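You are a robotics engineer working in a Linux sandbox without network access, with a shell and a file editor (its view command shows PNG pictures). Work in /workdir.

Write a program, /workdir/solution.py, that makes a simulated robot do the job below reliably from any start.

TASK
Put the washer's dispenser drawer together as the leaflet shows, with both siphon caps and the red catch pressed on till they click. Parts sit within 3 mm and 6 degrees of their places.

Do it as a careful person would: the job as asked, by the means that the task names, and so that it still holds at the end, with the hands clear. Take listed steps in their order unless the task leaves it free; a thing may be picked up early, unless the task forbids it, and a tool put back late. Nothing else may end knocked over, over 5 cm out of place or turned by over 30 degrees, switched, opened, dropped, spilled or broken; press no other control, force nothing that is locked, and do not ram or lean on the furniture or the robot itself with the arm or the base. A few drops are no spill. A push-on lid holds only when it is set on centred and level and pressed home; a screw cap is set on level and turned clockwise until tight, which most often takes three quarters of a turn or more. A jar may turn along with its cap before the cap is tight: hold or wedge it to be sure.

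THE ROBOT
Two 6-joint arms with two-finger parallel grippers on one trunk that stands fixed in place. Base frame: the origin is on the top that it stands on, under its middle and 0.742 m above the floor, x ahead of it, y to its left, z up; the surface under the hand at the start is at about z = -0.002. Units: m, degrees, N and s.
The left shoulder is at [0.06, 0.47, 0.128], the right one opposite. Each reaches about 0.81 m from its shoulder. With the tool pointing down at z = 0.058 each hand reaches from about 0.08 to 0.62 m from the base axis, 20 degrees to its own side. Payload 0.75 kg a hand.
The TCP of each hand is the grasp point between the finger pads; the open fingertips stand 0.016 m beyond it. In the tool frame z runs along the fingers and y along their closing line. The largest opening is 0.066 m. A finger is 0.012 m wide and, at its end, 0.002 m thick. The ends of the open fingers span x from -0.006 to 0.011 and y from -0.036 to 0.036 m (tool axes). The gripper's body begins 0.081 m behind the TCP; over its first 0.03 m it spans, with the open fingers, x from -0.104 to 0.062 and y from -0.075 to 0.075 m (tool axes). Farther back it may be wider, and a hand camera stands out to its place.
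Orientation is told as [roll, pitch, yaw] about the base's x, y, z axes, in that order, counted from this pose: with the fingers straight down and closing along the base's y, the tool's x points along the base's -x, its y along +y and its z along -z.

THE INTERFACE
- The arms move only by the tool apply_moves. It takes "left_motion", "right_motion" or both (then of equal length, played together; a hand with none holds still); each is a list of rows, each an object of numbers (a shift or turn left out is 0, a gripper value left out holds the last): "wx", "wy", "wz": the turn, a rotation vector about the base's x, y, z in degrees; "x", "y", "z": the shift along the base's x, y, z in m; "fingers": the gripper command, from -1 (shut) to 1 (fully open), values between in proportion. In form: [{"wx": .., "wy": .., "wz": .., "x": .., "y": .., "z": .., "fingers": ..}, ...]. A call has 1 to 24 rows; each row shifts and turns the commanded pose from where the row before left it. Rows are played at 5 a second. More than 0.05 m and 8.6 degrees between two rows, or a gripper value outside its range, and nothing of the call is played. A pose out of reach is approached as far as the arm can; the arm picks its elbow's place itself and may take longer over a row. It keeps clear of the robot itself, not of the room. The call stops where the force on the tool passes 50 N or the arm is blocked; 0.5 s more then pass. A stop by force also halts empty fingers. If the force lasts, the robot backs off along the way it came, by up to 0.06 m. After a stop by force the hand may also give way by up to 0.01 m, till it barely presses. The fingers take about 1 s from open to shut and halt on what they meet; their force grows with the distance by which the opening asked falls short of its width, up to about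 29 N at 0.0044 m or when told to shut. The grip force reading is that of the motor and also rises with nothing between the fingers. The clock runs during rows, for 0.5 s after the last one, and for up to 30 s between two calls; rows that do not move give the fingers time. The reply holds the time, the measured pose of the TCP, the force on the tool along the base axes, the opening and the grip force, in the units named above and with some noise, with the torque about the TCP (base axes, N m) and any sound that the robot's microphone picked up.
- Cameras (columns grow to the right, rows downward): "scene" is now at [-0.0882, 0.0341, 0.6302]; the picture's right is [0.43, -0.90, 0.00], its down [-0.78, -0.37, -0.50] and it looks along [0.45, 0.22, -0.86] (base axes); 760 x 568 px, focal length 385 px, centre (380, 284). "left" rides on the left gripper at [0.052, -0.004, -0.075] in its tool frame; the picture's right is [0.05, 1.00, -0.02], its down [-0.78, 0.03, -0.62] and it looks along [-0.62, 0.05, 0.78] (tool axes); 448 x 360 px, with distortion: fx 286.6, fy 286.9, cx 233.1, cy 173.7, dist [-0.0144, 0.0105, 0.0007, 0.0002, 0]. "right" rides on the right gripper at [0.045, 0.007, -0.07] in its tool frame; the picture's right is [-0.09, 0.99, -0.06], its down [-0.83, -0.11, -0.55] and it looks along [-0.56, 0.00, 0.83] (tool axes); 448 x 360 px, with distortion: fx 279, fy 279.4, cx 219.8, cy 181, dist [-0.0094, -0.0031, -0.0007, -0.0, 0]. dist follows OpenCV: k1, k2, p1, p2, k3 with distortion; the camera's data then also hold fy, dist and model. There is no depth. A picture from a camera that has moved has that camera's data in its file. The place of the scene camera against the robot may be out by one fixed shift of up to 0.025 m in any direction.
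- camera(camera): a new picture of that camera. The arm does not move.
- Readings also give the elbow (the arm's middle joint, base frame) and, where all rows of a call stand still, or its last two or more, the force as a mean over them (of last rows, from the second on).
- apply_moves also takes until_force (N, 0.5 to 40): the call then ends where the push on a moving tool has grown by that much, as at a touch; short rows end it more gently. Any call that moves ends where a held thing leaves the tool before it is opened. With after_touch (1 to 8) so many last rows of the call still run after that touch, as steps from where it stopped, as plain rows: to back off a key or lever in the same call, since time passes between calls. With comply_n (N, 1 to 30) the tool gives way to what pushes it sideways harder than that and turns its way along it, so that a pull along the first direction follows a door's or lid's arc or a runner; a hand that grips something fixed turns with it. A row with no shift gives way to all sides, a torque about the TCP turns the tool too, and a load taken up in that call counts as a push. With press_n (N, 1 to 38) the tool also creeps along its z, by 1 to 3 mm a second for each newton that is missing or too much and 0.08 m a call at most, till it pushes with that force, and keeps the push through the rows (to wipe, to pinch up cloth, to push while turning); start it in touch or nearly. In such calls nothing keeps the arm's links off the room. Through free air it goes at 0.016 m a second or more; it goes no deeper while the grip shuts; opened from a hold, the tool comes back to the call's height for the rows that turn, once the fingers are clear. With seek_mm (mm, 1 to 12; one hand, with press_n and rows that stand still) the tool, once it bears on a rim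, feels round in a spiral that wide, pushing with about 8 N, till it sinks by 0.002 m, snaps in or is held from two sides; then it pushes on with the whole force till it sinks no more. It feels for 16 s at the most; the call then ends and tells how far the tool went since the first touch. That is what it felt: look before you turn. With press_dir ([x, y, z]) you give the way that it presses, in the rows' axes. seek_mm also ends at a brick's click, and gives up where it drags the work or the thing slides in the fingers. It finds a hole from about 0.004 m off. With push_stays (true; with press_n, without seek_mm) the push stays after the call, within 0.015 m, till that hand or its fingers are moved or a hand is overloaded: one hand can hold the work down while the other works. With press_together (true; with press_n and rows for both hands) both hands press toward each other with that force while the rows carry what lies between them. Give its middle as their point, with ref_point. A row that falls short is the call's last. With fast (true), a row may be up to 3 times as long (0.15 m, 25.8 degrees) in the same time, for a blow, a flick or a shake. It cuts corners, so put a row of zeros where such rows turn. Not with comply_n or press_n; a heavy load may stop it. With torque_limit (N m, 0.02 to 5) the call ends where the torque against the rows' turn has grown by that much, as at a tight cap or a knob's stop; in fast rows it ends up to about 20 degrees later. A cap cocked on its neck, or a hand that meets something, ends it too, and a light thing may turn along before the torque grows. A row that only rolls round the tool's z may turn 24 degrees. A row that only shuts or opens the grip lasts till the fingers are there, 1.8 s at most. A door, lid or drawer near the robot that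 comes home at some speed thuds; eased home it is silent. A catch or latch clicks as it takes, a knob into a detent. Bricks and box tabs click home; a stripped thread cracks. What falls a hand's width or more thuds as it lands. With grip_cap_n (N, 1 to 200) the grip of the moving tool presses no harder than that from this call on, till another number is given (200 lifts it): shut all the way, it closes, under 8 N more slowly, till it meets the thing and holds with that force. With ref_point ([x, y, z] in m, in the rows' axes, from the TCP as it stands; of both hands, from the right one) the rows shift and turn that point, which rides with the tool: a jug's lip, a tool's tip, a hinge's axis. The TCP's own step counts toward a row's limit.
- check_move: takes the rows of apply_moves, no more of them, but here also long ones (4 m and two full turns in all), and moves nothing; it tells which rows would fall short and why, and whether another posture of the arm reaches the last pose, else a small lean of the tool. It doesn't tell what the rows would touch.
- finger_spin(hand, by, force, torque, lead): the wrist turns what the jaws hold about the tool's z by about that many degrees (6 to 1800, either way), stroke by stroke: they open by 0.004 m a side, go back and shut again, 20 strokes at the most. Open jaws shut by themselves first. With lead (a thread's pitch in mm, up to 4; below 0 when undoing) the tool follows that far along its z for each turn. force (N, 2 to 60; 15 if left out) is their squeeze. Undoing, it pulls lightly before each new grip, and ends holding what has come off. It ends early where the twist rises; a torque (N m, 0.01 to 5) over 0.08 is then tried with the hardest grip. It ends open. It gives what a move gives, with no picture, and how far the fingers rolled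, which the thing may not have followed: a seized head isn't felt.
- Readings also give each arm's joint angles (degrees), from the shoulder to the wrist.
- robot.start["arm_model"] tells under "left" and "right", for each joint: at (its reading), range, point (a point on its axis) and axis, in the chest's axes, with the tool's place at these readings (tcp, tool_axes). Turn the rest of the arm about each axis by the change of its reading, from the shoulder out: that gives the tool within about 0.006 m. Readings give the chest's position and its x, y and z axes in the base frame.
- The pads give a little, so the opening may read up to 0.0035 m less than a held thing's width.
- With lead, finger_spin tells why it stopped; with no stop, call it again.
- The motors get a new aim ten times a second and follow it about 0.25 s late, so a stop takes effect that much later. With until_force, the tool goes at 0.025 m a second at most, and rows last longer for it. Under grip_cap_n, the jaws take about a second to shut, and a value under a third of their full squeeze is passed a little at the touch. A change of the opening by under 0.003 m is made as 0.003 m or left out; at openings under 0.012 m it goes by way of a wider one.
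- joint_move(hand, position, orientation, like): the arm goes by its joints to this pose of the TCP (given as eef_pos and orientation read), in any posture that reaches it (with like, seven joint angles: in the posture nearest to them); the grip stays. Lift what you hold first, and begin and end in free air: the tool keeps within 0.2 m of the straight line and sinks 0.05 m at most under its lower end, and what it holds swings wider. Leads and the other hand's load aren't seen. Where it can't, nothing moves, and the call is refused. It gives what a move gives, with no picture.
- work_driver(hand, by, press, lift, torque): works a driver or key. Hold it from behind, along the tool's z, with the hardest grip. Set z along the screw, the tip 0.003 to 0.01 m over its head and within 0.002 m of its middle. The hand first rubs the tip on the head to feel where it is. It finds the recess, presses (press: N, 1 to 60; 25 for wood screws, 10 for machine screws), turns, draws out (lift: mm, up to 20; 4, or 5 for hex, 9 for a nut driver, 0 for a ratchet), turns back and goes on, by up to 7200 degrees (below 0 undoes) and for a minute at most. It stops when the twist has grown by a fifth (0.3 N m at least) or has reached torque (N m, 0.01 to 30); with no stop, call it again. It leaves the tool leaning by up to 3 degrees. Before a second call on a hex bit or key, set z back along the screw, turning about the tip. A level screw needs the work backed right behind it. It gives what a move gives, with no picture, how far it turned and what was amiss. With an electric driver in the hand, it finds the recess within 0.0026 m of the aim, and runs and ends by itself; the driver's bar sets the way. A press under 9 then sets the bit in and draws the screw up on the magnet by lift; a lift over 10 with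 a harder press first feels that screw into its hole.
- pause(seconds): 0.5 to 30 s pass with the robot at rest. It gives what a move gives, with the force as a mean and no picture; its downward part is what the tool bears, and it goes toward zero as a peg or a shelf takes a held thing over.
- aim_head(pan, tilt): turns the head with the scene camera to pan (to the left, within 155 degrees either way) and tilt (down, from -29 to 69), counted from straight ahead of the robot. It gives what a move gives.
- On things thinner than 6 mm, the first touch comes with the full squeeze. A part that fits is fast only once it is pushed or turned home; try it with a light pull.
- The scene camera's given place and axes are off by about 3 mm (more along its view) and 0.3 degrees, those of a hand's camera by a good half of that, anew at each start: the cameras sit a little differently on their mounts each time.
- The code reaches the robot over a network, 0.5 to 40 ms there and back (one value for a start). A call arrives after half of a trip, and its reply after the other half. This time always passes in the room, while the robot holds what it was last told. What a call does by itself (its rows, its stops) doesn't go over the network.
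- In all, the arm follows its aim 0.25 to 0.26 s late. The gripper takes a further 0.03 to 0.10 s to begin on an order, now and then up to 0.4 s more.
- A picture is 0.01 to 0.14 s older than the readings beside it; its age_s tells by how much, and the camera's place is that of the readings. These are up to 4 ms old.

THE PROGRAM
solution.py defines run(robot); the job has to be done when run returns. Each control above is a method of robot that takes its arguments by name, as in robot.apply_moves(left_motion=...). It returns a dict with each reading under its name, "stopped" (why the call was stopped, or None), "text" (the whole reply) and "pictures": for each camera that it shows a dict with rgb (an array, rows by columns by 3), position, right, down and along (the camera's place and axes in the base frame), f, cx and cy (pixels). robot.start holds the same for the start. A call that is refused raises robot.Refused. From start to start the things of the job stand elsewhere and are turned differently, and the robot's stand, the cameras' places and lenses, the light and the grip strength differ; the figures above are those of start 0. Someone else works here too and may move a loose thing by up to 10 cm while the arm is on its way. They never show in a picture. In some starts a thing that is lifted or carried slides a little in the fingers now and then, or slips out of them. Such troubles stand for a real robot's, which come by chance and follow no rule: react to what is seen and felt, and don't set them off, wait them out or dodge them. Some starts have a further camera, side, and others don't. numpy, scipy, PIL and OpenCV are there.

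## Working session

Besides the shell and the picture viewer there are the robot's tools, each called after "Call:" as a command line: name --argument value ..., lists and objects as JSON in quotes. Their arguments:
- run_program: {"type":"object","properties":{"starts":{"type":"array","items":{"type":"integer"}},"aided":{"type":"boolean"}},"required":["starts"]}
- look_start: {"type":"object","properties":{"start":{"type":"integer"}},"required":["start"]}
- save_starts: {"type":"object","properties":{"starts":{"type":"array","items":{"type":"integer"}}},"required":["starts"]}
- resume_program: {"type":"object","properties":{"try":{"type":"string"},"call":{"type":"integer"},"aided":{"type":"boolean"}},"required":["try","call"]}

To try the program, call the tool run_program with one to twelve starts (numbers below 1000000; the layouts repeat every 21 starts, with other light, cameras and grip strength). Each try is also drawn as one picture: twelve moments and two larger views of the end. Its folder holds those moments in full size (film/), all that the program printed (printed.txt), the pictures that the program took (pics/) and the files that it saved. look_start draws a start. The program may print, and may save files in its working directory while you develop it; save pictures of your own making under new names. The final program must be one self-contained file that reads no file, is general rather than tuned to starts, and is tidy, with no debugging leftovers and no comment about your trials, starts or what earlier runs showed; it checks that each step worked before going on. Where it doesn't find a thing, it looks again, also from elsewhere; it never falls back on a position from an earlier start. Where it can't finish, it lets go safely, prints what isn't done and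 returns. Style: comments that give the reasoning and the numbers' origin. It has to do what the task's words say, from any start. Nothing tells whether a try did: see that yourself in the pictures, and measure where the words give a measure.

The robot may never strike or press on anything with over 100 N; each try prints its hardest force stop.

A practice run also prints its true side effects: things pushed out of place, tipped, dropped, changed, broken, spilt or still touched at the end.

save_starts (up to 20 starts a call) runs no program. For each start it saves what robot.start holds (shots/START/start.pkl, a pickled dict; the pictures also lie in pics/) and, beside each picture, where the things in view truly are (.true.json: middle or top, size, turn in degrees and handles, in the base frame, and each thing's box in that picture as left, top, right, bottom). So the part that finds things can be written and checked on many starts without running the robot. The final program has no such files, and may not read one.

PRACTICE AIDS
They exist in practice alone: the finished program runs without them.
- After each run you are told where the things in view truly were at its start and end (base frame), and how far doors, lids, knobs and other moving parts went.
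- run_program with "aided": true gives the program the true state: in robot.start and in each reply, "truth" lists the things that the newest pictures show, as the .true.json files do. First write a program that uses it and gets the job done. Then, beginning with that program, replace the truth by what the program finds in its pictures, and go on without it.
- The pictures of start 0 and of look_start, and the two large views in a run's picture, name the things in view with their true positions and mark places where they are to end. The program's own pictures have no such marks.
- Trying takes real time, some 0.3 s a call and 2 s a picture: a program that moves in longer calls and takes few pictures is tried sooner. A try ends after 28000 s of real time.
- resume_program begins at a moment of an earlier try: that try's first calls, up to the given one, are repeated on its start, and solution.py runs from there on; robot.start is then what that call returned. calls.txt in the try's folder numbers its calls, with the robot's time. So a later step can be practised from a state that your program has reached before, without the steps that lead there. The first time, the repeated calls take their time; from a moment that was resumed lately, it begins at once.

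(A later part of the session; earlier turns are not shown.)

```bash
cd /workdir && ls && wc -l src/* && cat build.sh && cat src/a_geom.py src/b_shape.py
```

```text
__pycache__
build.sh
exp
pics
runs
shots
solution.py
src
start0
tmp
  171 src/a_geom.py
  121 src/b_shape.py
  101 src/c_models.py
  204 src/d_picture.py
  145 src/e_arm.py
  112 src/f_view.py
  330 src/g_world.py
  120 src/h_space.py
  143 src/i_plan.py
  312 src/j_task.py
 1759 total
#!/bin/bash
cd /workdir; cat src/*.py $@ > solution.py; python -m py_compile solution.py && wc -l solution.py
import functools
import itertools
import math

import cv2
import numpy as np
from scipy import ndimage
from scipy.spatial import ConvexHull
from scipy.spatial.transform import Rotation

MM = 0.001
DEG = math.pi / 180
UP = np.array([0.0, 0.0, 1.0])


# ----------------------------------------------------------------------------------------
# Poses (4 x 4 matrices, metres and radians)
# ----------------------------------------------------------------------------------------

def unit(v):
    v = np.asarray(v, float)
    return v / (np.linalg.norm(v, axis=-1, keepdims=True) + 1e-12)


def turn(vector):
    """Rotation matrix of a rotation vector."""
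    return cv2.Rodrigues(np.asarray(vector, float))[0]


def turn_vector(matrix):
    return Rotation.from_matrix(matrix).as_rotvec()


def turn_x(a):
    c, s = math.cos(a), math.sin(a)
    return np.array([[1, 0, 0], [0, c, -s], [0, s, c]])


def turn_y(a):
    c, s = math.cos(a), math.sin(a)
    return np.array([[c, 0, s], [0, 1, 0], [-s, 0, c]])


def turn_z(a):
    c, s = math.cos(a), math.sin(a)
    return np.array([[c, -s, 0], [s, c, 0], [0, 0, 1]])


def pose(rotation=None, place=(0, 0, 0)):
    T = np.eye(4)
    if rotation is not None:
        T[:3, :3] = rotation
    T[:3, 3] = place
    return T


def inverse(T):
    return pose(T[:3, :3].T, -T[:3, :3].T @ T[:3, 3])


def apply(T, points):
    return np.asarray(points, float) @ T[:3, :3].T + T[:3, 3]


def shifted(T, by):
    return pose(T[:3, :3], T[:3, 3] + by)


def nudged(T, step):
    """T shifted by step[:3] and turned about its own origin by step[3:], in the outer axes."""
    return pose(turn(step[3:]) @ T[:3, :3], T[:3, 3] + step[:3])


def difference(A, B):
    """The step that nudges B onto A."""
    return np.r_[A[:3, 3] - B[:3, 3], turn_vector(A[:3, :3] @ B[:3, :3].T)]


def heading(v):
    return math.atan2(v[1], v[0])


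def wrapped(angle, period=2 * math.pi):
    return (angle + period / 2) % period - period / 2


def cross_matrix(v):
    return np.array([[0, -v[2], v[1]], [v[2], 0, -v[0]], [-v[1], v[0], 0]])


FINGERS_DOWN = np.diag([-1.0, 1.0, -1.0])  # the tool's axes at orientation [0, 0, 0]


def read_pose(reply, hand):
    angles = Rotation.from_euler("xyz", reply[hand + "_orientation"], degrees=True)
    return pose(angles.as_matrix() @ FINGERS_DOWN, reply[hand + "_eef_pos"])


def orientation_of(T):
    return Rotation.from_matrix(T[:3, :3] @ FINGERS_DOWN).as_euler("xyz", degrees=True)


# ----------------------------------------------------------------------------------------
# The arm's geometry
# ----------------------------------------------------------------------------------------

class Chain:
    """Waist, shoulder, elbow and a spherical wrist, with the lengths of arm_model.

    Joint vectors hold the six real joints in radians, with the left arm's mirrored signs
    undone so that one set of formulas serves both arms.
    """

    UPPER = np.array([0.05955, 0.0, 0.3])  # shoulder to elbow with the shoulder at zero
    FORE = 0.3                             # elbow to wrist
    HAND = 0.1998                          # wrist to TCP
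    REAL = [0, 1, 3, 4, 5, 6]              # the third of the seven readings is a dummy

    def __init__(self, start, hand):
        model = start["arm_model"][hand]
        side = -1.0 if hand == "left" else 1.0
        self.signs = np.array([side, 1, 1, side, 1, side])
        self.shoulder = np.array(model["point"][1]) + [0, 0, start["chest position"][2]]
        self.low, self.high = np.array(model["range"])[self.REAL].T * DEG

    def from_reading(self, angles):
        return np.array(angles)[self.REAL] * self.signs * DEG

    def to_reading(self, q):
        return np.insert(q * self.signs / DEG, 2, 0.0)

    def frames(self, q):
        """The tool's pose, and a point on and the direction of each joint's axis."""
        waist = turn_z(q[0])
        fore = waist @ turn_y(q[1] + q[2])
        rolled = fore @ turn_z(q[3])
        tool = rolled @ turn_y(q[4]) @ turn_z(q[5])
        elbow = self.shoulder + waist @ turn_y(q[1]) @ self.UPPER
        wrist = elbow + fore[:, 2] * self.FORE
        points = np.array([self.shoulder, self.shoulder, elbow, wrist, wrist, wrist])
        axes = np.array([UP, waist[:, 1], waist[:, 1], fore[:, 2], rolled[:, 1], tool[:, 2]])
        return pose(tool, wrist + tool[:, 2] * self.HAND), points, axes

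    def tool(self, q):
        return self.frames(q)[0]

    def jacobian(self, q):
        T, points, axes = self.frames(q)
        return np.vstack([np.cross(axes, T[:3, 3] - points).T, axes.T])

    def joints(self, T, near=None):
        """The elbow-up joints for a tool pose, or None where the arm is too short."""
        v = T[:3, 3] - T[:3, 2] * self.HAND - self.shoulder
        out, span = math.hypot(v[0], v[1]), np.linalg.norm(v)
        upper = np.linalg.norm(self.UPPER)
        crook = math.atan2(self.UPPER[0], self.UPPER[2])
        cos_bend = (span ** 2 - upper ** 2 - self.FORE ** 2) / (2 * upper * self.FORE)
        if abs(cos_bend) > 1:
            return None
        bend = math.acos(cos_bend)
        lean = math.atan2(out, v[2]) - math.atan2(self.FORE * math.sin(bend),
                                                  upper + self.FORE * cos_bend)
        waist = heading(v)
        W = (turn_z(waist) @ turn_y(lean + bend)).T @ T[:3, :3]
        q = np.array([waist, lean - crook, bend + crook, math.atan2(W[1, 2], W[0, 2]),
                      math.acos(np.clip(W[2, 2], -1, 1)), math.atan2(W[2, 1], -W[2, 0])])
        return q if near is None else near + wrapped(q - near)

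    def room(self, q):
        """How far the joints are from their nearest limit."""
        return min((q - self.low).min(), (self.high - q).min())


# ----------------------------------------------------------------------------------------
# Shapes: unions of convex solids with convex hollows, and the edges that a camera sees
# ----------------------------------------------------------------------------------------

def block(x, y, z, radius=0.0, axis=2, bevel=(0.0, 0.0)):
    """Corners of a box given by three ranges (one number is a range about zero).

    The edges along `axis` are rounded with `radius`; its two ends may be bevelled.
    """
    spans = [(-r, r) if np.isscalar(r) else r for r in (x, y, z)]
    (u0, u1), (v0, v1), (w0, w1) = (spans[(axis + i) % 3] for i in (1, 2, 3))
    levels = [(w0, bevel[0])] + [(w0 + bevel[0], 0)] * bool(bevel[0])
    levels += [(w1 - bevel[1], 0)] * bool(bevel[1]) + [(w1, bevel[1])]
    arc = np.linspace(0, math.pi / 2, 7 if radius > 6 else 5)
    corners = []
    for w, inset in levels:
        for k, (u, v) in enumerate([(u1, v1), (u0, v1), (u0, v0), (u1, v0)]):
            out = np.array([(1, -1, -1, 1)[k], (1, 1, -1, -1)[k]])
            if radius:
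                a = arc + k * math.pi / 2
                ring = (u, v) - out * radius + (radius - inset) * np.c_[np.cos(a), np.sin(a)]
            else:
                ring = [(u, v) - out * inset]
            corners += [np.roll([p[0], p[1], w], axis + 1) for p in ring]
    return np.array(corners)


def rod(radius, z, bevel=(0.0, 0.0)):
    return block(radius, radius, z, radius, 2, bevel)


def hull_of(corners):
    """Face planes of a convex solid, and its edges as (corner, corner, normal, normal)."""
    hull = ConvexHull(corners)
    edges = []
    for i, triangle in enumerate(hull.simplices):
        for k, j in enumerate(hull.neighbors[i]):
            n, m = hull.equations[i, :3], hull.equations[j, :3]
            if i < j and n @ m < 0.9999:
                edges.append((triangle[k - 1], triangle[k - 2], n, m))
    first = np.unique(hull.equations.round(5) + 0.0, axis=0, return_index=True)[1]
    return hull.equations[first], edges


def ray_span(planes, origins, ways):
    """Where rays enter and leave a convex solid (enter > leave for a miss)."""
    height = origins @ planes[:, :3].T + planes[:, 3]
    slope = ways @ planes[:, :3].T
    slope = np.where(np.abs(slope) < 1e-9, 1e-9, slope)
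    t = -height / slope
    return np.where(slope < 0, t, -np.inf).max(1), np.where(slope > 0, t, np.inf).min(1)


class Shape:
    """A part at its nominal size. `solids` are (corners, hollow, hollow, ...) in mm."""

    def __init__(self, solids, spacing):
        self.parts = [[part * MM for part in solid] for solid in solids]
        self.solids, edges, corners = [], [], []
        for solid in solids:
            planes = []
            for n, part in enumerate(solid):
                faces, rims = hull_of(part * MM)
                base = sum(map(len, corners))
                corners.append(part * MM)
                if n:
                    # A hollow opens where it shares a face with its solid; only the
                    # edges round that mouth are convex and show well.
                    shared = np.abs(faces[:, None] - planes[0]).max(2).min(1) < 1e-5
                    mouths, faces = faces[shared, :3], faces[~shared]
                    rims = [(a, b, u, -v) for a, b, p, q in rims for u, v in ((p, q), (q, p))
                            if (mouths @ u > 0.9999).any()]
                planes.append(faces)
                edges += [(a + base, b + base, u, v) for a, b, u, v in rims]
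            self.solids.append(planes)
        self.corners = np.vstack(corners)
        self.low, self.high = self.corners.min(0), self.corners.max(0)
        self.middle = (self.low + self.high) / 2
        self._sample(edges, spacing * MM)

    def _sample(self, edges, spacing):
        rows = []
        for a, b, u, v in edges:
            length = np.linalg.norm(self.corners[b] - self.corners[a])
            n = max(1 + (length > 2.5 * MM) + (length > 5 * MM), round(length / spacing))
            rows += [(a, b, (i + 0.5) / n, length / n, *u, *v) for i in range(n)]
        rows = np.array(rows)
        a, b = self.corners[rows[:, 0].astype(int)], self.corners[rows[:, 1].astype(int)]
        points, u, v = a + (b - a) * rows[:, 2:3], rows[:, 4:7], rows[:, 7:10]
        # An edge is real only if both of its faces border on air, not on another solid.
        back = 0.1 * MM * unit(u - v * np.sum(u * v, 1, keepdims=True))
        across = 0.1 * MM * unit(v - u * np.sum(u * v, 1, keepdims=True))
        real = ~self.holds(points + 0.2 * MM * u - across) & ~self.holds(points + 0.2 * MM * v - back)
        self.rows = rows[real]
        self.points, self.along, self.length = points[real], unit(b - a)[real], rows[real, 3]
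        self.normals = np.stack([u[real], v[real]], 1)
        self.sharp = np.sum(u * v, 1)[real] < 0.6

    def holds(self, points):
        result = np.zeros(len(points), bool)
        for planes in self.solids:
            within = [(points @ p[:, :3].T + p[:, 3]).max(1) < 0 for p in planes]
            result |= within[0] & ~np.any(within[1:], axis=0)
        return result

    def blocks(self, origins, ways, lengths):
        """Which rays run through more than a graze of material."""
        result = np.zeros(len(origins), bool)
        for planes in self.solids:
            enter, leave = ray_span(planes[0], origins, ways)
            enter, leave = np.maximum(enter, 0), np.minimum(leave, lengths)
            hit = np.flatnonzero(leave - enter > 0.2 * MM)
            enter, leave = enter[hit], leave[hit]
            depth = leave - enter
            for hollow in planes[1:] if len(hit) else ():
                a, b = ray_span(hollow, origins[hit], ways[hit])
                depth -= np.maximum(np.minimum(b, leave) - np.maximum(a, enter), 0)
            result[hit[depth > 0.2 * MM]] = True
        return result
```

```bash
cd /workdir && cat src/c_models.py src/e_arm.py
```

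```text
# ----------------------------------------------------------------------------------------
# The parts. Measures are millimetres at nominal size, read off the parts' edges in close
# pictures. Each frame has its origin in the middle of the part's foot and z up when fitted.
# ----------------------------------------------------------------------------------------

# Weights on red, green and blue that make a part of that colour brighter than its ground.
PAINTS = {
    "white": [(0.55, -0.1, 0.55), (0.8, -1.6, 0.8)],
    "orange": [(1.0, -0.45, -0.35), (0.7, 0.0, -0.9)],
    "blue": [(-0.55, -0.25, 1.0), (-0.9, 0.0, 0.6)],
    "wood": [(1.0, -0.45, -0.35)],
    "grey": [(0.8, -1.6, 0.8), (-0.3, -0.3, -0.3), (-0.7, 0.0, 0.7)],
    "black": [(-0.2, -0.7, -0.2)],
}


class Model:
    """`lit` is how much the edges of top faces count; `fold` is the symmetry about z."""

    def __init__(self, solids, spacing, colour, lit, fold=1, rests=(np.eye(3),), two_ended=False):
        self.shape = Shape(solids, spacing)
        self.colour, self.paints, self.lit = colour, np.float32(PAINTS[colour]), lit
        self.twins = [pose(turn_z(2 * math.pi * k / fold)) for k in range(fold)]
        self.rests, self.two_ended = list(rests), two_ended or fold == 1

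    def alike(self, A, B, shift, angle):
        """Whether two poses of the part differ by less than that, symmetry aside."""
        apart = np.linalg.norm(apply(A, self.shape.middle) - apply(B, self.shape.middle))
        turned = A[:3, :3].T @ B[:3, :3]
        if len(self.twins) > 4:
            return apart < shift and turned[2, 2] > math.cos(angle)
        return apart < shift and max(np.trace(turned @ twin[:3, :3]) for twin in self.twins) > 1 + 2 * math.cos(angle)

    def resting(self, rotation, place, floor, scale):
        """The pose with this rotation that has its middle over `place` and touches the floor."""
        low = (self.shape.corners @ rotation[2]).min() * scale
        middle = rotation @ self.shape.middle * scale
        return pose(rotation, [place[0] - middle[0], place[1] - middle[1], floor - low])


def drawer_model():
    bays = [((-61, 4), (-83.5, 90.5)), ((7, 61), (-83.5, 0.5)),
            ((7, 61), (3.5, 57.5)), ((7, 61), (60.5, 90.5))]
    tray = [block(64, (-86.5, 93.5), (0, 36), bevel=(1.3, 0))]
    tray += [block(x, y, (3, 36)) for x, y in bays]
    front = block(64, (-86.5, -83.5), (36, 56))
    plate = block(37.8, (-93.5, -90.5), (8, 50), 4, 1)
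    neck = block(30, (-90.5, -86.5), (8, 46))
    post = block((20.9, 47.1), (67.5, 83.5), (3, 30), 7.8)
    tongue = block((25.3, 42.7), (71.6, 79.4), (30, 41), 3.7, 2, (0, 1))
    ribs = [block(x, y, (3, 36)) for x in ((-61, -57), (0, 4))
            for y in ((17.9, 20.5), (26.5, 29.1))]
    return Model([tray] + [[part] for part in [front, plate, neck, post, tongue] + ribs],
                 5, "white", 0.7)


def insert_model(half_length, colour, fold):
    cup = [block(26.2, half_length, (0, 46), 6, 2, (2.5, 0)), block(23, half_length - 3.2, (3, 46), 3)]
    return Model([cup, [rod(4.9, (3, 36), (0, 1.8))]], 4, colour, 0.6, fold,
                 [np.eye(3), turn_x(90 * DEG), turn_y(90 * DEG), turn_x(180 * DEG)])


def cap_model(colour):
    # Lying, a cap leans by 4 degrees, because its head is thicker than its tube.
    return Model([[rod(9, (0, 42)), rod(6, (0, 30))], [rod(12, (42, 54), (0, 1.5))]],
                 3, colour, 0.15, 24, [turn_y(86 * DEG), np.eye(3), turn_x(180 * DEG)], True)


DRAWER = drawer_model()
SOFTENER_INSERT, BLEACH_INSERT = insert_model(41.2, "blue", 2), insert_model(26.2, "orange", 4)
SOFTENER_CAP, BLEACH_CAP = cap_model("blue"), cap_model("orange")
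CATCH = Model([[block(14, 9, (0, 22), 8.9, 2, (0, 1)), block(9.6, 5, (0, 12), 4.5)]],
              2, "orange", 0.15, 2, [turn_x(90 * DEG), np.eye(3), turn_x(180 * DEG)], True)
GATE = Model([[block(32, 1.6, (0, 32))], [block(14, 4, (32, 52), 1.5, 2, (0, 1))]],
             2, "grey", 0.3, 2, [turn_x(87 * DEG)])
BLOCK = Model([[block(45, 25, (0, 5))], [block(45, (2.5, 14), (5, 19.5))],
               [block(45, (-14, -2.5), (5, 19.5))]], 4, "wood", 0.3, 2)
FASCIA = Model([[block(75, (-8.4, 5.6), (0, 68.3), 3, 2, (0, 2.5))],
                [block(41, (-13.6, -8.4), (12.3, 17.2), 2.2, 0)],
                [block((30.7, 44), (5.6, 12.8), (0, 45))], [block((-44, -30.7), (5.6, 12.8), (0, 45))],
                [block(44, (5.6, 12.8), (45, 50.5))]],
               3, "white", 0.4, 1, [np.eye(3), turn_x(-90 * DEG), turn_x(95 * DEG)])

# A finger in the tool's frame with the jaws shut: a wedge that thins towards its tip.
FINGER_END = np.array([(x, y, 16.5) for x in (-0.5, 9.5) for y in (0, 1.6)] + [
    (-19.4, 5.2, -35.5), (19.5, 5.2, -35.5), (-14, 18.7, -21.5), (16.9, 18.7, -21.5)]) * MM
FINGER_ROOT = np.vstack([block((-14, 17), (4, 19), (-62, -21.5)),
                         block((-19, 20), (5, 45), (-62, -50))]) * MM
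PAD = np.array([4.5, 0, 12]) * MM  # the middle of what the fingertips pinch


def finger_solids(width, parts=(FINGER_END, FINGER_ROOT)):
    return [(part + [0, width / 2, 0]) * [1, side, 1] for side in (1, -1) for part in parts]


def fingertip_model(width):
    model = Model([[part / MM] for part in finger_solids(width, [FINGER_END])], 2, "black", 0.1)
    model.shape.length *= np.where(model.shape.points[:, 2] > -8 * MM, 1, 0.05)
    return model


# ----------------------------------------------------------------------------------------
# Driving a soft arm
# ----------------------------------------------------------------------------------------

class Trouble(Exception):
    """A step didn't go as planned; whoever catches this looks again and decides anew."""


OPEN = 0.066


class Arm:
    """One arm with its gripper and camera.

    `errors` is what the pictures have shown about it: six joint offsets, then shift and turn
    of its base, then shift and turn of its camera. Poses that go in and out are true poses.
    """

    # The motors act as springs (degrees per N m) and stick within a band (degrees) that
    # widens with the load on the shoulder and elbow gears. Measured with slow small steps.
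    GIVE = np.array([0.17, 0.165, 0.125, 0.8, 0.5, 1.0]) * DEG
    STICK = np.array([0.17, 0.25, 0.28, 0.18, 0.21, 0.1]) * DEG
    STICK_BY_LOAD = np.array([0, 0.53, 0.53, 0, 0, 0])

    def __init__(self, robot, hand):
        start = robot.start
        self.robot, self.hand = robot, hand
        self.chain = Chain(start, hand)
        self.bracket = inverse(read_pose(start, hand)) @ Picture(start["pictures"][hand]).told
        self.errors = np.zeros(18)
        self.trim = np.zeros((2, 6))
        self.clicks = 0
        self._read(start)
        self.command = self.chain.tool(self.q + self._lag(self.q, np.zeros(6)))

    def _read(self, reply):
        rough = self.chain.from_reading(reply[self.hand + "_joint angles"])
        fine = self.chain.joints(read_pose(reply, self.hand), rough)
        self.q = rough if fine is None or np.abs(fine - rough).max() > 3 * DEG else fine
        self.force = np.array(reply[self.hand + "_force"])
        self.width = reply[self.hand + "_width"]
        self.clicks += "click" in reply.get("text", "")

    def base(self):
        rotation, shoulder = turn(self.errors[9:12]), self.chain.shoulder
        return pose(rotation, shoulder + self.errors[6:9] - rotation @ shoulder)

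    def mount(self):
        return nudged(self.bracket, self.errors[12:])

    def tool(self, q=None):
        return self.base() @ self.chain.tool((self.q if q is None else q) + self.errors[:6])

    def joints_for(self, T):
        q = self.chain.joints(inverse(self.base()) @ T)
        return None if q is None else q - self.errors[:6]

    def strain(self, q):
        """A posture's cost: a straight elbow or wrist and joints near a limit steer badly."""
        if q is None or self.chain.room(q) < 4 * DEG or q[2] < 22 * DEG or q[4] < 12 * DEG:
            return math.inf
        slack = np.array([self.chain.room(q) / 20, (q[2] - 15 * DEG) / 45, q[4] / 40]) / DEG
        return 6 * np.sum(np.maximum(1 - slack, 0) ** 2)

    def _lag(self, q, way, push=0.0):
        """How far the command has to lead joints that move that way and push down so hard."""
        T, points, axes = self.chain.frames(q)
        # Weights (N) that act at the elbow, the wrist and the TCP stand for the links' masses.
        loads = [(2, points[2], 6.9), (3, points[3], 9.0), (6, T[:3, 3], 2.75 - push)]
        sag = np.zeros(6)
        for joints, point, weight in loads:
            sag[:joints] += weight * np.cross(point - points, axes)[:joints, 2] * self.GIVE[:joints]
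        trim = self.trim.mean(0) + way * (self.trim[1] - self.trim[0]) / 2
        return way * (self.STICK + self.STICK_BY_LOAD * np.abs(sag)) - sag + trim

    def _play(self, rows):
        for first in range(0, len(rows), 24):
            try:
                reply = self.robot.apply_moves(**{self.hand + "_motion": rows[first:first + 24]})
            except self.robot.Refused as refusal:
                raise Trouble(str(refusal)) from refusal
            self._read(reply)
            for row in rows[first:first + 24]:
                step = [row.get(key, 0) for key in ("x", "y", "z", "wx", "wy", "wz")]
                self.command = nudged(self.command, step * np.repeat([1, DEG], 3))
            if "commanded pose is now the measured" in reply["text"]:
                self.command = read_pose(reply, self.hand)
            if reply["stopped"]:
                raise Trouble(reply["stopped"])

    def _rows(self, aims):
        rows, at = [], self.command
        for aim in map(self.chain.tool, aims):
            step = difference(aim, at) / np.repeat([1, DEG], 3)
            n = int(max(np.linalg.norm(step[:3]) / 0.049, np.linalg.norm(step[3:]) / 8.5)) + 1
            rows += [dict(zip(("x", "y", "z", "wx", "wy", "wz"), (step / n).tolist()))] * n
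            at = aim
        return rows

    def follow(self, path, free=True):
        """Go through these joint readings. In free air, learn from what is left over."""
        before = self.q
        ways = np.clip(np.diff([before] + list(path), axis=0) / (0.08 * DEG), -1, 1)
        # The first aim only takes up the slack, so that all joints set off together.
        aims = [before + self._lag(before, 0.7 * ways[0])]
        aims += [q + self._lag(q, way) for q, way in zip(path, ways)]
        self._play(self._rows(aims + aims[-1:]))
        if free:
            short = np.clip(path[-1] - self.q, -0.8 * DEG, 0.8 * DEG)
            stuck = np.abs(self.q - before) < 0.03 * DEG
            short[stuck] += 0.15 * DEG * ways[-1, stuck]
            self.trim += 0.35 * short * [ways[-1] == -1, ways[-1] == 1]

    def line(self, T, step=0.015):
        """Joint readings along the straight way to T."""
        start = self.tool()
        way = difference(T, start)
        n = int(max(np.linalg.norm(way[:3]) / step, np.linalg.norm(way[3:]) / (4 * DEG))) + 1
        path = [self.joints_for(nudged(start, way * k / n)) for k in range(1, n + 1)]
        if any(q is None or self.chain.room(q) < 0 for q in path) \
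                or np.abs(np.diff([self.q] + path, axis=0)).max() > 40 * DEG:
            raise Trouble("a pose is out of reach")
        return path

    def move(self, T, step=0.015, free=True):
        self.follow(self.line(T, step), free)

    def settle(self, T, point=(0, 0, 0), within=0.6 * MM, rounds=8):
        """Go to T and correct until that point of the tool is where it should be."""
        for _ in range(rounds):
            self.move(T, 0.01)
            miss = (apply(self.tool(), point) - apply(T, point)) * [1, 1, 0.6]
            if np.linalg.norm(miss) < within and np.linalg.norm(difference(self.tool(), T)[3:]) < 0.7 * DEG:
                break

    def push(self, T, force):
        """Bear straight down from T with about that force."""
        q = self.joints_for(T)
        way = np.linalg.solve(self.chain.jacobian(q), [0, 0, -2 * MM, 0, 0, 0]) / (0.15 * DEG)
        self._play(self._rows([q + self._lag(q, np.clip(way, -1, 1), force)]))

    def fingers(self, width, rows=2):
        self._play([{"fingers": float(np.clip(2 * width / OPEN - 1, -1, 1))}] * rows)
```

```bash
cd /workdir && cat src/d_picture.py src/f_view.py
```

```text
# ----------------------------------------------------------------------------------------
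# Pictures, and fitting a model's edges to them
# ----------------------------------------------------------------------------------------

def pixels_at(image, uv):
    """Bilinear look-up; uv has the shape (rows, columns, 2)."""
    return cv2.remap(image, uv.astype(np.float32), None, cv2.INTER_LINEAR,
                     borderMode=cv2.BORDER_CONSTANT)


class Picture:
    def __init__(self, data):
        self.rgb = data["rgb"]
        self.size = np.array(self.rgb.shape[1::-1])
        self.focal = np.array([data["f"], data.get("fy", data["f"])])
        self.centre = np.array([data["cx"], data["cy"]])
        self.lens = np.array(data.get("dist", np.zeros(5)), float)
        axes = np.c_[data["right"], data["down"], data["along"]]
        self.told = pose(Rotation.from_matrix(axes).as_matrix(), data["position"])
        self.hidden = np.zeros(self.rgb.shape[:2], np.uint8)
        self._slopes = {}

    def project(self, points):
        """Pixels of points given in the camera's frame (OpenCV's lens model)."""
        xy = np.clip(points[..., :2] / np.maximum(points[..., 2:], 2 * MM), -30, 30)
        x, y = xy[..., 0], xy[..., 1]
        r2 = np.minimum(x * x + y * y, 1.6)
        k1, k2, p1, p2, k3 = self.lens
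        radial = 1 + r2 * (k1 + r2 * (k2 + r2 * k3))
        bent = np.stack([x * radial + 2 * p1 * x * y + p2 * (r2 + 2 * x * x),
                         y * radial + 2 * p2 * x * y + p1 * (r2 + 2 * y * y)], -1)
        return bent * self.focal + self.centre

    def rays(self, uv):
        uv = np.asarray(uv, float)
        points = np.concatenate([(uv - self.centre) / self.focal, np.ones(uv.shape[:-1] + (1,))], -1)
        for _ in range(3):
            points[..., :2] += (uv - self.project(points)) / self.focal
        return unit(points)

    def hide(self, corners, margin):
        """Mark what a convex solid (corners in the camera's frame) covers."""
        outline = cv2.convexHull(self.project(corners).round().astype(np.int32))
        cv2.fillConvexPoly(self.hidden, outline, 1)
        cv2.polylines(self.hidden, [outline], True, 1, 2 * margin)

    def shows(self, uv, border=3):
        within = np.all((uv > border) & (uv < self.size - 1 - border), -1)
        at = np.clip(uv, 0, self.size - 1).round().astype(int)
        return within & (self.hidden[at[..., 1], at[..., 0]] == 0)

    def slopes(self, blur):
        """Colour gradients in units of a step's height, relative to the local brightness."""
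        if blur not in self._slopes:
            image = self.rgb.astype(np.float32)
            smooth = cv2.GaussianBlur(image, (0, 0), blur)
            level = cv2.blur(cv2.dilate(smooth.max(2), np.ones((9, 9))), (41, 41)) + 40
            gain = (2.5 * math.hypot(blur, 1.2) / 8 / level * (self.hidden == 0))[..., None]
            self._slopes[blur] = [cv2.Sobel(smooth, cv2.CV_32F, dx, 1 - dx) * gain for dx in (1, 0)]
        return self._slopes[blur]


BRIGHTER = np.array([0.33, 0.33, 0.33])


class Outline:
    """The edges of a model that a picture should show, the model being at T in the camera's frame.

    `others` are (model, pose, depth) of things that spoil an edge if they lie on its line of
    sight within `depth` times its distance. The normals point from an edge's marked side (the
    part, or its lit top face) to the other side.
    """

    def __init__(self, picture, model, scale, T, others=(), thin=1):
        shape = model.shape
        eye = inverse(T)[:3, 3] / scale
        sight = eye - shape.points
        facing = np.einsum("nkj,nj->nk", shape.normals, unit(sight))
        front = facing > 0
        index = np.flatnonzero((front[:, 0] != front[:, 1]) | (shape.sharp & front[:, 0]))[::thin]
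        far = np.linalg.norm(sight[index], axis=1)
        index = index[~shape.blocks(shape.points[index], unit(sight[index]), far)]
        points = apply(T, shape.points[index] * scale)
        seen = picture.shows(picture.project(points)) & (points[:, 2] > 20 * MM)
        for other, U, depth in others:
            local = apply(inverse(U), points[seen] * depth) / scale
            way = inverse(U)[:3, 3] / scale - local
            seen[seen] = ~other.shape.blocks(local, unit(way), np.linalg.norm(way, axis=1))
        self.share = shape.length[index[seen]].sum() / max(shape.length[index].sum(), 1e-9)
        self.index = index = index[seen]
        self.points, points = shape.points[index] * scale, points[seen]
        self.uv = picture.project(points)

        def drawn(way):
            return (picture.project(points + way @ T[:3, :3].T * 1e-5) - self.uv) * 1e5

        along = drawn(shape.along[index])
        self.length = np.linalg.norm(along, axis=1) * shape.length[index] * scale * thin
        self.normal = unit(along[:, ::-1] * [1, -1])
        u, v = shape.normals[index, 0], shape.normals[index, 1]
        contour = front[index, 0] != front[index, 1]
        beyond = shape.points[index] + unit(u + v) * 0.3 * MM
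        self.rim = contour & ~shape.blocks(beyond, -unit(sight[index]), np.full(len(index), 1.0))
        top = (shape.normals[index, :, 2] > 0.9) & (facing[index] > 0.1)
        self.lit = ~self.rim & top.any(1)
        outward = np.where(contour[:, None], u + v, np.where(top[:, :1], v, u))
        self.normal *= np.where(np.sum(drawn(outward) * self.normal, 1) < 0, -1, 1)[:, None]
        # Other creases and steps show only faintly, and either way round.
        self.weight = self.length * np.where(self.rim, 1.0, np.where(self.lit, model.lit, 0.15))
        self.paints, self.picture = model.paints, picture

    def response(self, uv, blur):
        """How well the picture at uv (samples x trials x 2) shows each sample's edge."""
        dx, dy = (pixels_at(slope, uv) for slope in self.picture.slopes(blur))
        normal = self.normal.astype(np.float32)
        fall = -(dx * normal[:, None, :1] + dy * normal[:, None, 1:])
        result = fall @ BRIGHTER.astype(np.float32)
        faint = ~self.rim & ~self.lit
        result[faint] = np.abs(result[faint])
        result[self.rim] = (fall[self.rim] @ self.paints.T).max(2)
        return np.maximum(result, 0)

    def best_shift(self, reach, blur=2.0):
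        """The shift within `reach` pixels that lays the outline best on the picture's edges."""
        steps = np.arange(-(reach // 2.5), reach // 2.5 + 1) * 2.5
        shifts = np.array([(a, b) for a in steps for b in steps if math.hypot(a, b) <= reach])
        strength = self.response(self.uv[:, None] + shifts, blur)
        score = self.weight @ (strength / (strength + 0.15)) / self.weight.sum()
        score *= 1 - 0.15 * np.sum(shifts ** 2, 1) / reach ** 2
        return shifts[score.argmax()], score.max()

    def matches(self, reach, blur):
        """Offset along each normal to the likeliest edge, and that edge's strength."""
        steps = np.arange(-reach - 1, reach + 1.01, 0.5)
        r = self.response(self.uv[:, None] + self.normal[:, None] * steps[:, None], blur)
        before, here, after = r[:, :-4], r[:, 2:-2], r[:, 4:]
        peak = (here >= r[:, 1:-3]) & (here > r[:, 3:-1])
        merit = peak * here / (here + 0.25) * np.exp(-(steps[2:-2] / reach) ** 2)
        n, k = np.arange(len(r)), merit.argmax(1)
        bend = np.minimum(before[n, k] - 2 * here[n, k] + after[n, k], -1e-6)
        offset = steps[k + 2] + np.clip((before[n, k] - after[n, k]) / (2 * bend), -0.5, 0.5)
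        return offset, here[n, k] * peak[n, k]


class Fit:
    """A model's pose in the camera's frame, found by pulling its edges onto the picture's.

    `spread` is the covariance of the guess (shift, turn; camera's axes). Afterwards `support`
    is the part of the outline that lies on edges, `evidence` its length in pixels, and
    `information` and `pull` are the picture's normal equations at `pose`.
    """

    NOISE = 0.35     # pixels, for each STRETCH pixels of edge: neighbours err alike
    STRETCH = 20.0

    def __init__(self, picture, model, scale, guess, spread, others=(), start=None,
                 reaches=(7, 5, 3, 2, 2)):
        self.pose = guess if start is None else start
        self.support = self.evidence = self.share = 0.0
        stiffness = np.linalg.inv(spread)
        for reach in reaches:
            outline = Outline(picture, model, scale, self.pose, others, 2 if reach > 4 else 1)
            if len(outline.uv) < 8:
                self.support = self.evidence = 0.0
                return
            offset, strength = outline.matches(reach, 1.3 if reach > 4 else 0.7)
            aims = outline.uv + outline.normal * offset[:, None]
            clear = strength ** 2 / (strength ** 2 + 0.06 ** 2)
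            for width in (reach, reach / 2, reach / 3, reach / 3):
                points = apply(self.pose, outline.points)
                miss = np.sum((aims - picture.project(points)) * outline.normal, 1)
                side = outline.normal * picture.focal / points[:, 2:]
                move = np.c_[side, -np.sum(side * points[:, :2], 1) / points[:, 2]]
                J = np.c_[move, np.cross(points - self.pose[:3, 3], move)]
                slack = 0.4 + width + 0.25 * MM * picture.focal[0] / points[:, 2]
                agree = clear / (1 + (miss / slack) ** 2) ** 2
                w = outline.weight * agree / (self.STRETCH * self.NOISE ** 2)
                self.information, pull = J.T @ (J * w[:, None]), J.T @ (w * miss)
                step = np.linalg.solve(self.information + stiffness,
                                       pull + stiffness @ difference(guess, self.pose))
                self.pose, self.pull = nudged(self.pose, step), pull - self.information @ step
        self.outline, self.aims, self.agree = outline, aims, agree
        self.evidence, self.share = outline.weight @ agree, outline.share
        self.support = self.evidence / outline.weight.sum()
        away = difference(self.pose, guess)
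        self.surprise = away @ stiffness @ away


def search_fit(picture, model, scale, guess, spread, others=()):
    """A fit from a guess that may be many pixels off: slide the whole outline first."""
    middle = apply(guess, model.shape.middle * scale)
    lever = np.c_[np.eye(3), -cross_matrix(middle - guess[:3, 3])]
    to_pixels = picture.focal[:, None] / middle[2] * np.c_[np.eye(2), -middle[:2] / middle[2]] @ lever
    scatter = to_pixels @ spread @ to_pixels.T
    reach = min(3 * math.sqrt(np.linalg.eigvalsh(scatter)[1]), 60)
    start = guess
    if reach > 5:
        outline = Outline(picture, model, scale, guess, others, 2)
        if len(outline.uv) >= 8:
            shift = outline.best_shift(reach)[0]
            start = nudged(guess, spread @ to_pixels.T @ np.linalg.solve(scatter + np.eye(2), shift))
    return Fit(picture, model, scale, guess, spread, others, start)


# ----------------------------------------------------------------------------------------
# Colours, and first guesses from them
# ----------------------------------------------------------------------------------------

CELL = 2 * MM
MAP_CORNER, MAP_SIZE = np.array([-0.16, -0.72]), np.array([440, 760])  # all that the hands reach
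MAP_XY = np.stack(np.meshgrid(*map(np.arange, MAP_SIZE)), -1) * CELL + MAP_CORNER


def cells_of(points):
    return ((points[..., :2] - MAP_CORNER) / CELL).round().astype(np.int32)


def ramp(value, low, high):
    return np.clip((value - low) / (high - low), 0, 1)


class View:
    """A picture with the joint readings that it was taken at."""

    def __init__(self, arm, data, width):
        self.arm, self.picture = arm, Picture(data)
        q = arm.chain.joints(self.picture.told @ inverse(arm.bracket))
        self.q = arm.q if q is None else q
        for solid in finger_solids(width):
            self.picture.hide(apply(inverse(arm.mount()), solid), 4)
        self.fits, self.missed = {}, set()

    def camera(self):
        return self.arm.tool(self.q) @ self.arm.mount()

    def colours(self):
        """How far each pixel is of each colour, from 0 to 1.

        Light and camera tint the whole picture, so hues are taken relative to the green
        table's: the commonest one, with a strong preference for the greener.
        """
        logs = np.log(cv2.GaussianBlur(self.picture.rgb.astype(np.float32), (0, 0), 1.0) + 8)
        hue = logs[..., ::2] - logs[..., 1:2]
        lit = (self.picture.hidden == 0) & (logs[..., 1] > 4)
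        bins = np.linspace(-0.9, 0.3, 61)
        counts = np.histogram2d(*hue[lit][::5].T, (bins, bins))[0]
        votes = ndimage.gaussian_filter(counts, 1.0) * np.exp(-7 * np.add.outer(bins[1:], bins[1:]))
        votes *= np.abs(np.subtract.outer(bins[1:], bins[1:])) < 0.36
        mode = bins[list(np.unravel_index(votes.argmax(), votes.shape))] + 0.01
        table = lit & (np.abs(hue - mode).max(2) < 0.05)
        if not table.any():
            table = ~table
        red, blue = np.moveaxis(hue - np.median(hue[table], axis=0), 2, 0)
        light = logs[..., 1] - np.median(logs[table, 1])
        result = {"blue": ramp(blue - 0.6 * red, 0.2, 0.4), "orange": ramp(red - 0.6 * blue, 0.35, 0.65),
                  "wood": ramp(red - 0.6 * blue, 0.2, 0.4)}
        plain = 1 - np.maximum(result["blue"], result["wood"])
        pale = red + 0.7 * blue
        result["white"] = plain * ramp(pale + 0.15 * light, 0.08, 0.2) * ramp(light, -0.6, -0.3)
        result["grey"] = plain * ramp(pale, 0.1, 0.22) * ramp(light, 0.55, 0.3)
        result["table"] = plain * ramp(pale + 0.15 * np.maximum(light, 0), 0.2, 0.1)
        return result

    def from_above(self, image, height):
        """An image of this view laid on the map, as if all that it shows were at that height."""
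        coarse = MAP_XY[4::8, 4::8] - CELL / 2
        points = apply(inverse(self.camera()), np.dstack([coarse, np.full(coarse.shape[:2], height)]))
        uv = cv2.resize(self.picture.project(points).astype(np.float32), tuple(MAP_SIZE))
        return pixels_at(np.float32(image * (self.picture.hidden == 0)), uv)

    def covered(self, corners):
        mask = np.zeros_like(self.picture.hidden)
        uv = self.picture.project(apply(inverse(self.camera()), corners))
        return cv2.fillConvexPoly(mask, cv2.convexHull(uv.round().astype(np.int32)), 1)

    def within(self, outline, colour):
        """The share of this colour just inside an outline."""
        inside = (outline.uv - 2.5 * outline.normal)[outline.rim]
        return pixels_at(self.colours[colour], inside[None]).mean() if len(inside) else 0.0

    def guesses(self, model, rest, scale, floor, taken):
        """Up to six distinct (score, pose) of a part resting that way, best first.

        A silhouette scores 1 if it is filled with the part's colour and ringed by the table's.
        """
        eye, corners = self.camera()[:3, 3], model.shape.corners * scale
        size = np.linalg.norm(np.ptp(corners, axis=0))
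        height, half = floor + np.ptp(corners @ rest[2]) / 2, int(0.8 * size / CELL) + 6
        paint = self.from_above(self.colours[model.colour] * ~taken, height)
        signed = np.pad(paint - self.from_above(self.colours["table"], height), half)
        patches = cv2.morphologyEx(np.uint8(paint > 0.5), cv2.MORPH_CLOSE, np.ones((5, 5)))
        _, _, boxes, middles = cv2.connectedComponentsWithStats(patches)
        found, distinct = [], []
        for (x, y, wide, high, area), middle in zip(boxes[1:], middles[1:] * CELL + MAP_CORNER):
            if area * CELL ** 2 < 0.06 * size ** 2:
                continue
            for yaw in range(0, 360, 10 if size > 0.1 else 15):
                rotation = turn_z(yaw * DEG) @ rest
                rays = apply(model.resting(rotation, middle, floor, scale), corners) - eye
                shadow = eye + rays * (height - eye[2]) / np.minimum(rays[:, 2:], -MM)
                inner = np.zeros((2 * half + 1,) * 2, np.float32)
                cells = np.int32((shadow[:, :2] - middle) / CELL + half + 0.5)
                cv2.fillConvexPoly(inner, cv2.convexHull(cells), 1)
                ring = cv2.dilate(inner, np.ones((9, 9))) - inner
                match = cv2.matchTemplate(signed[y:y + high + 2 * half, x:x + wide + 2 * half],
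                                          inner / (inner.sum() + 1) - ring / (ring.sum() + 1), cv2.TM_CCORR)
                _, score, _, at = cv2.minMaxLoc(match / 2)
                found.append((score, model.resting(rotation, MAP_XY[y + at[1], x + at[0]], floor, scale)))
        for score, T in sorted(found, key=lambda guess: -guess[0]):
            if score > 0.3 and len(distinct) < 6 \
                    and not any(model.alike(T, U, 0.015, 25 * DEG) for _, U in distinct):
                distinct.append((score, T))
        return distinct
```

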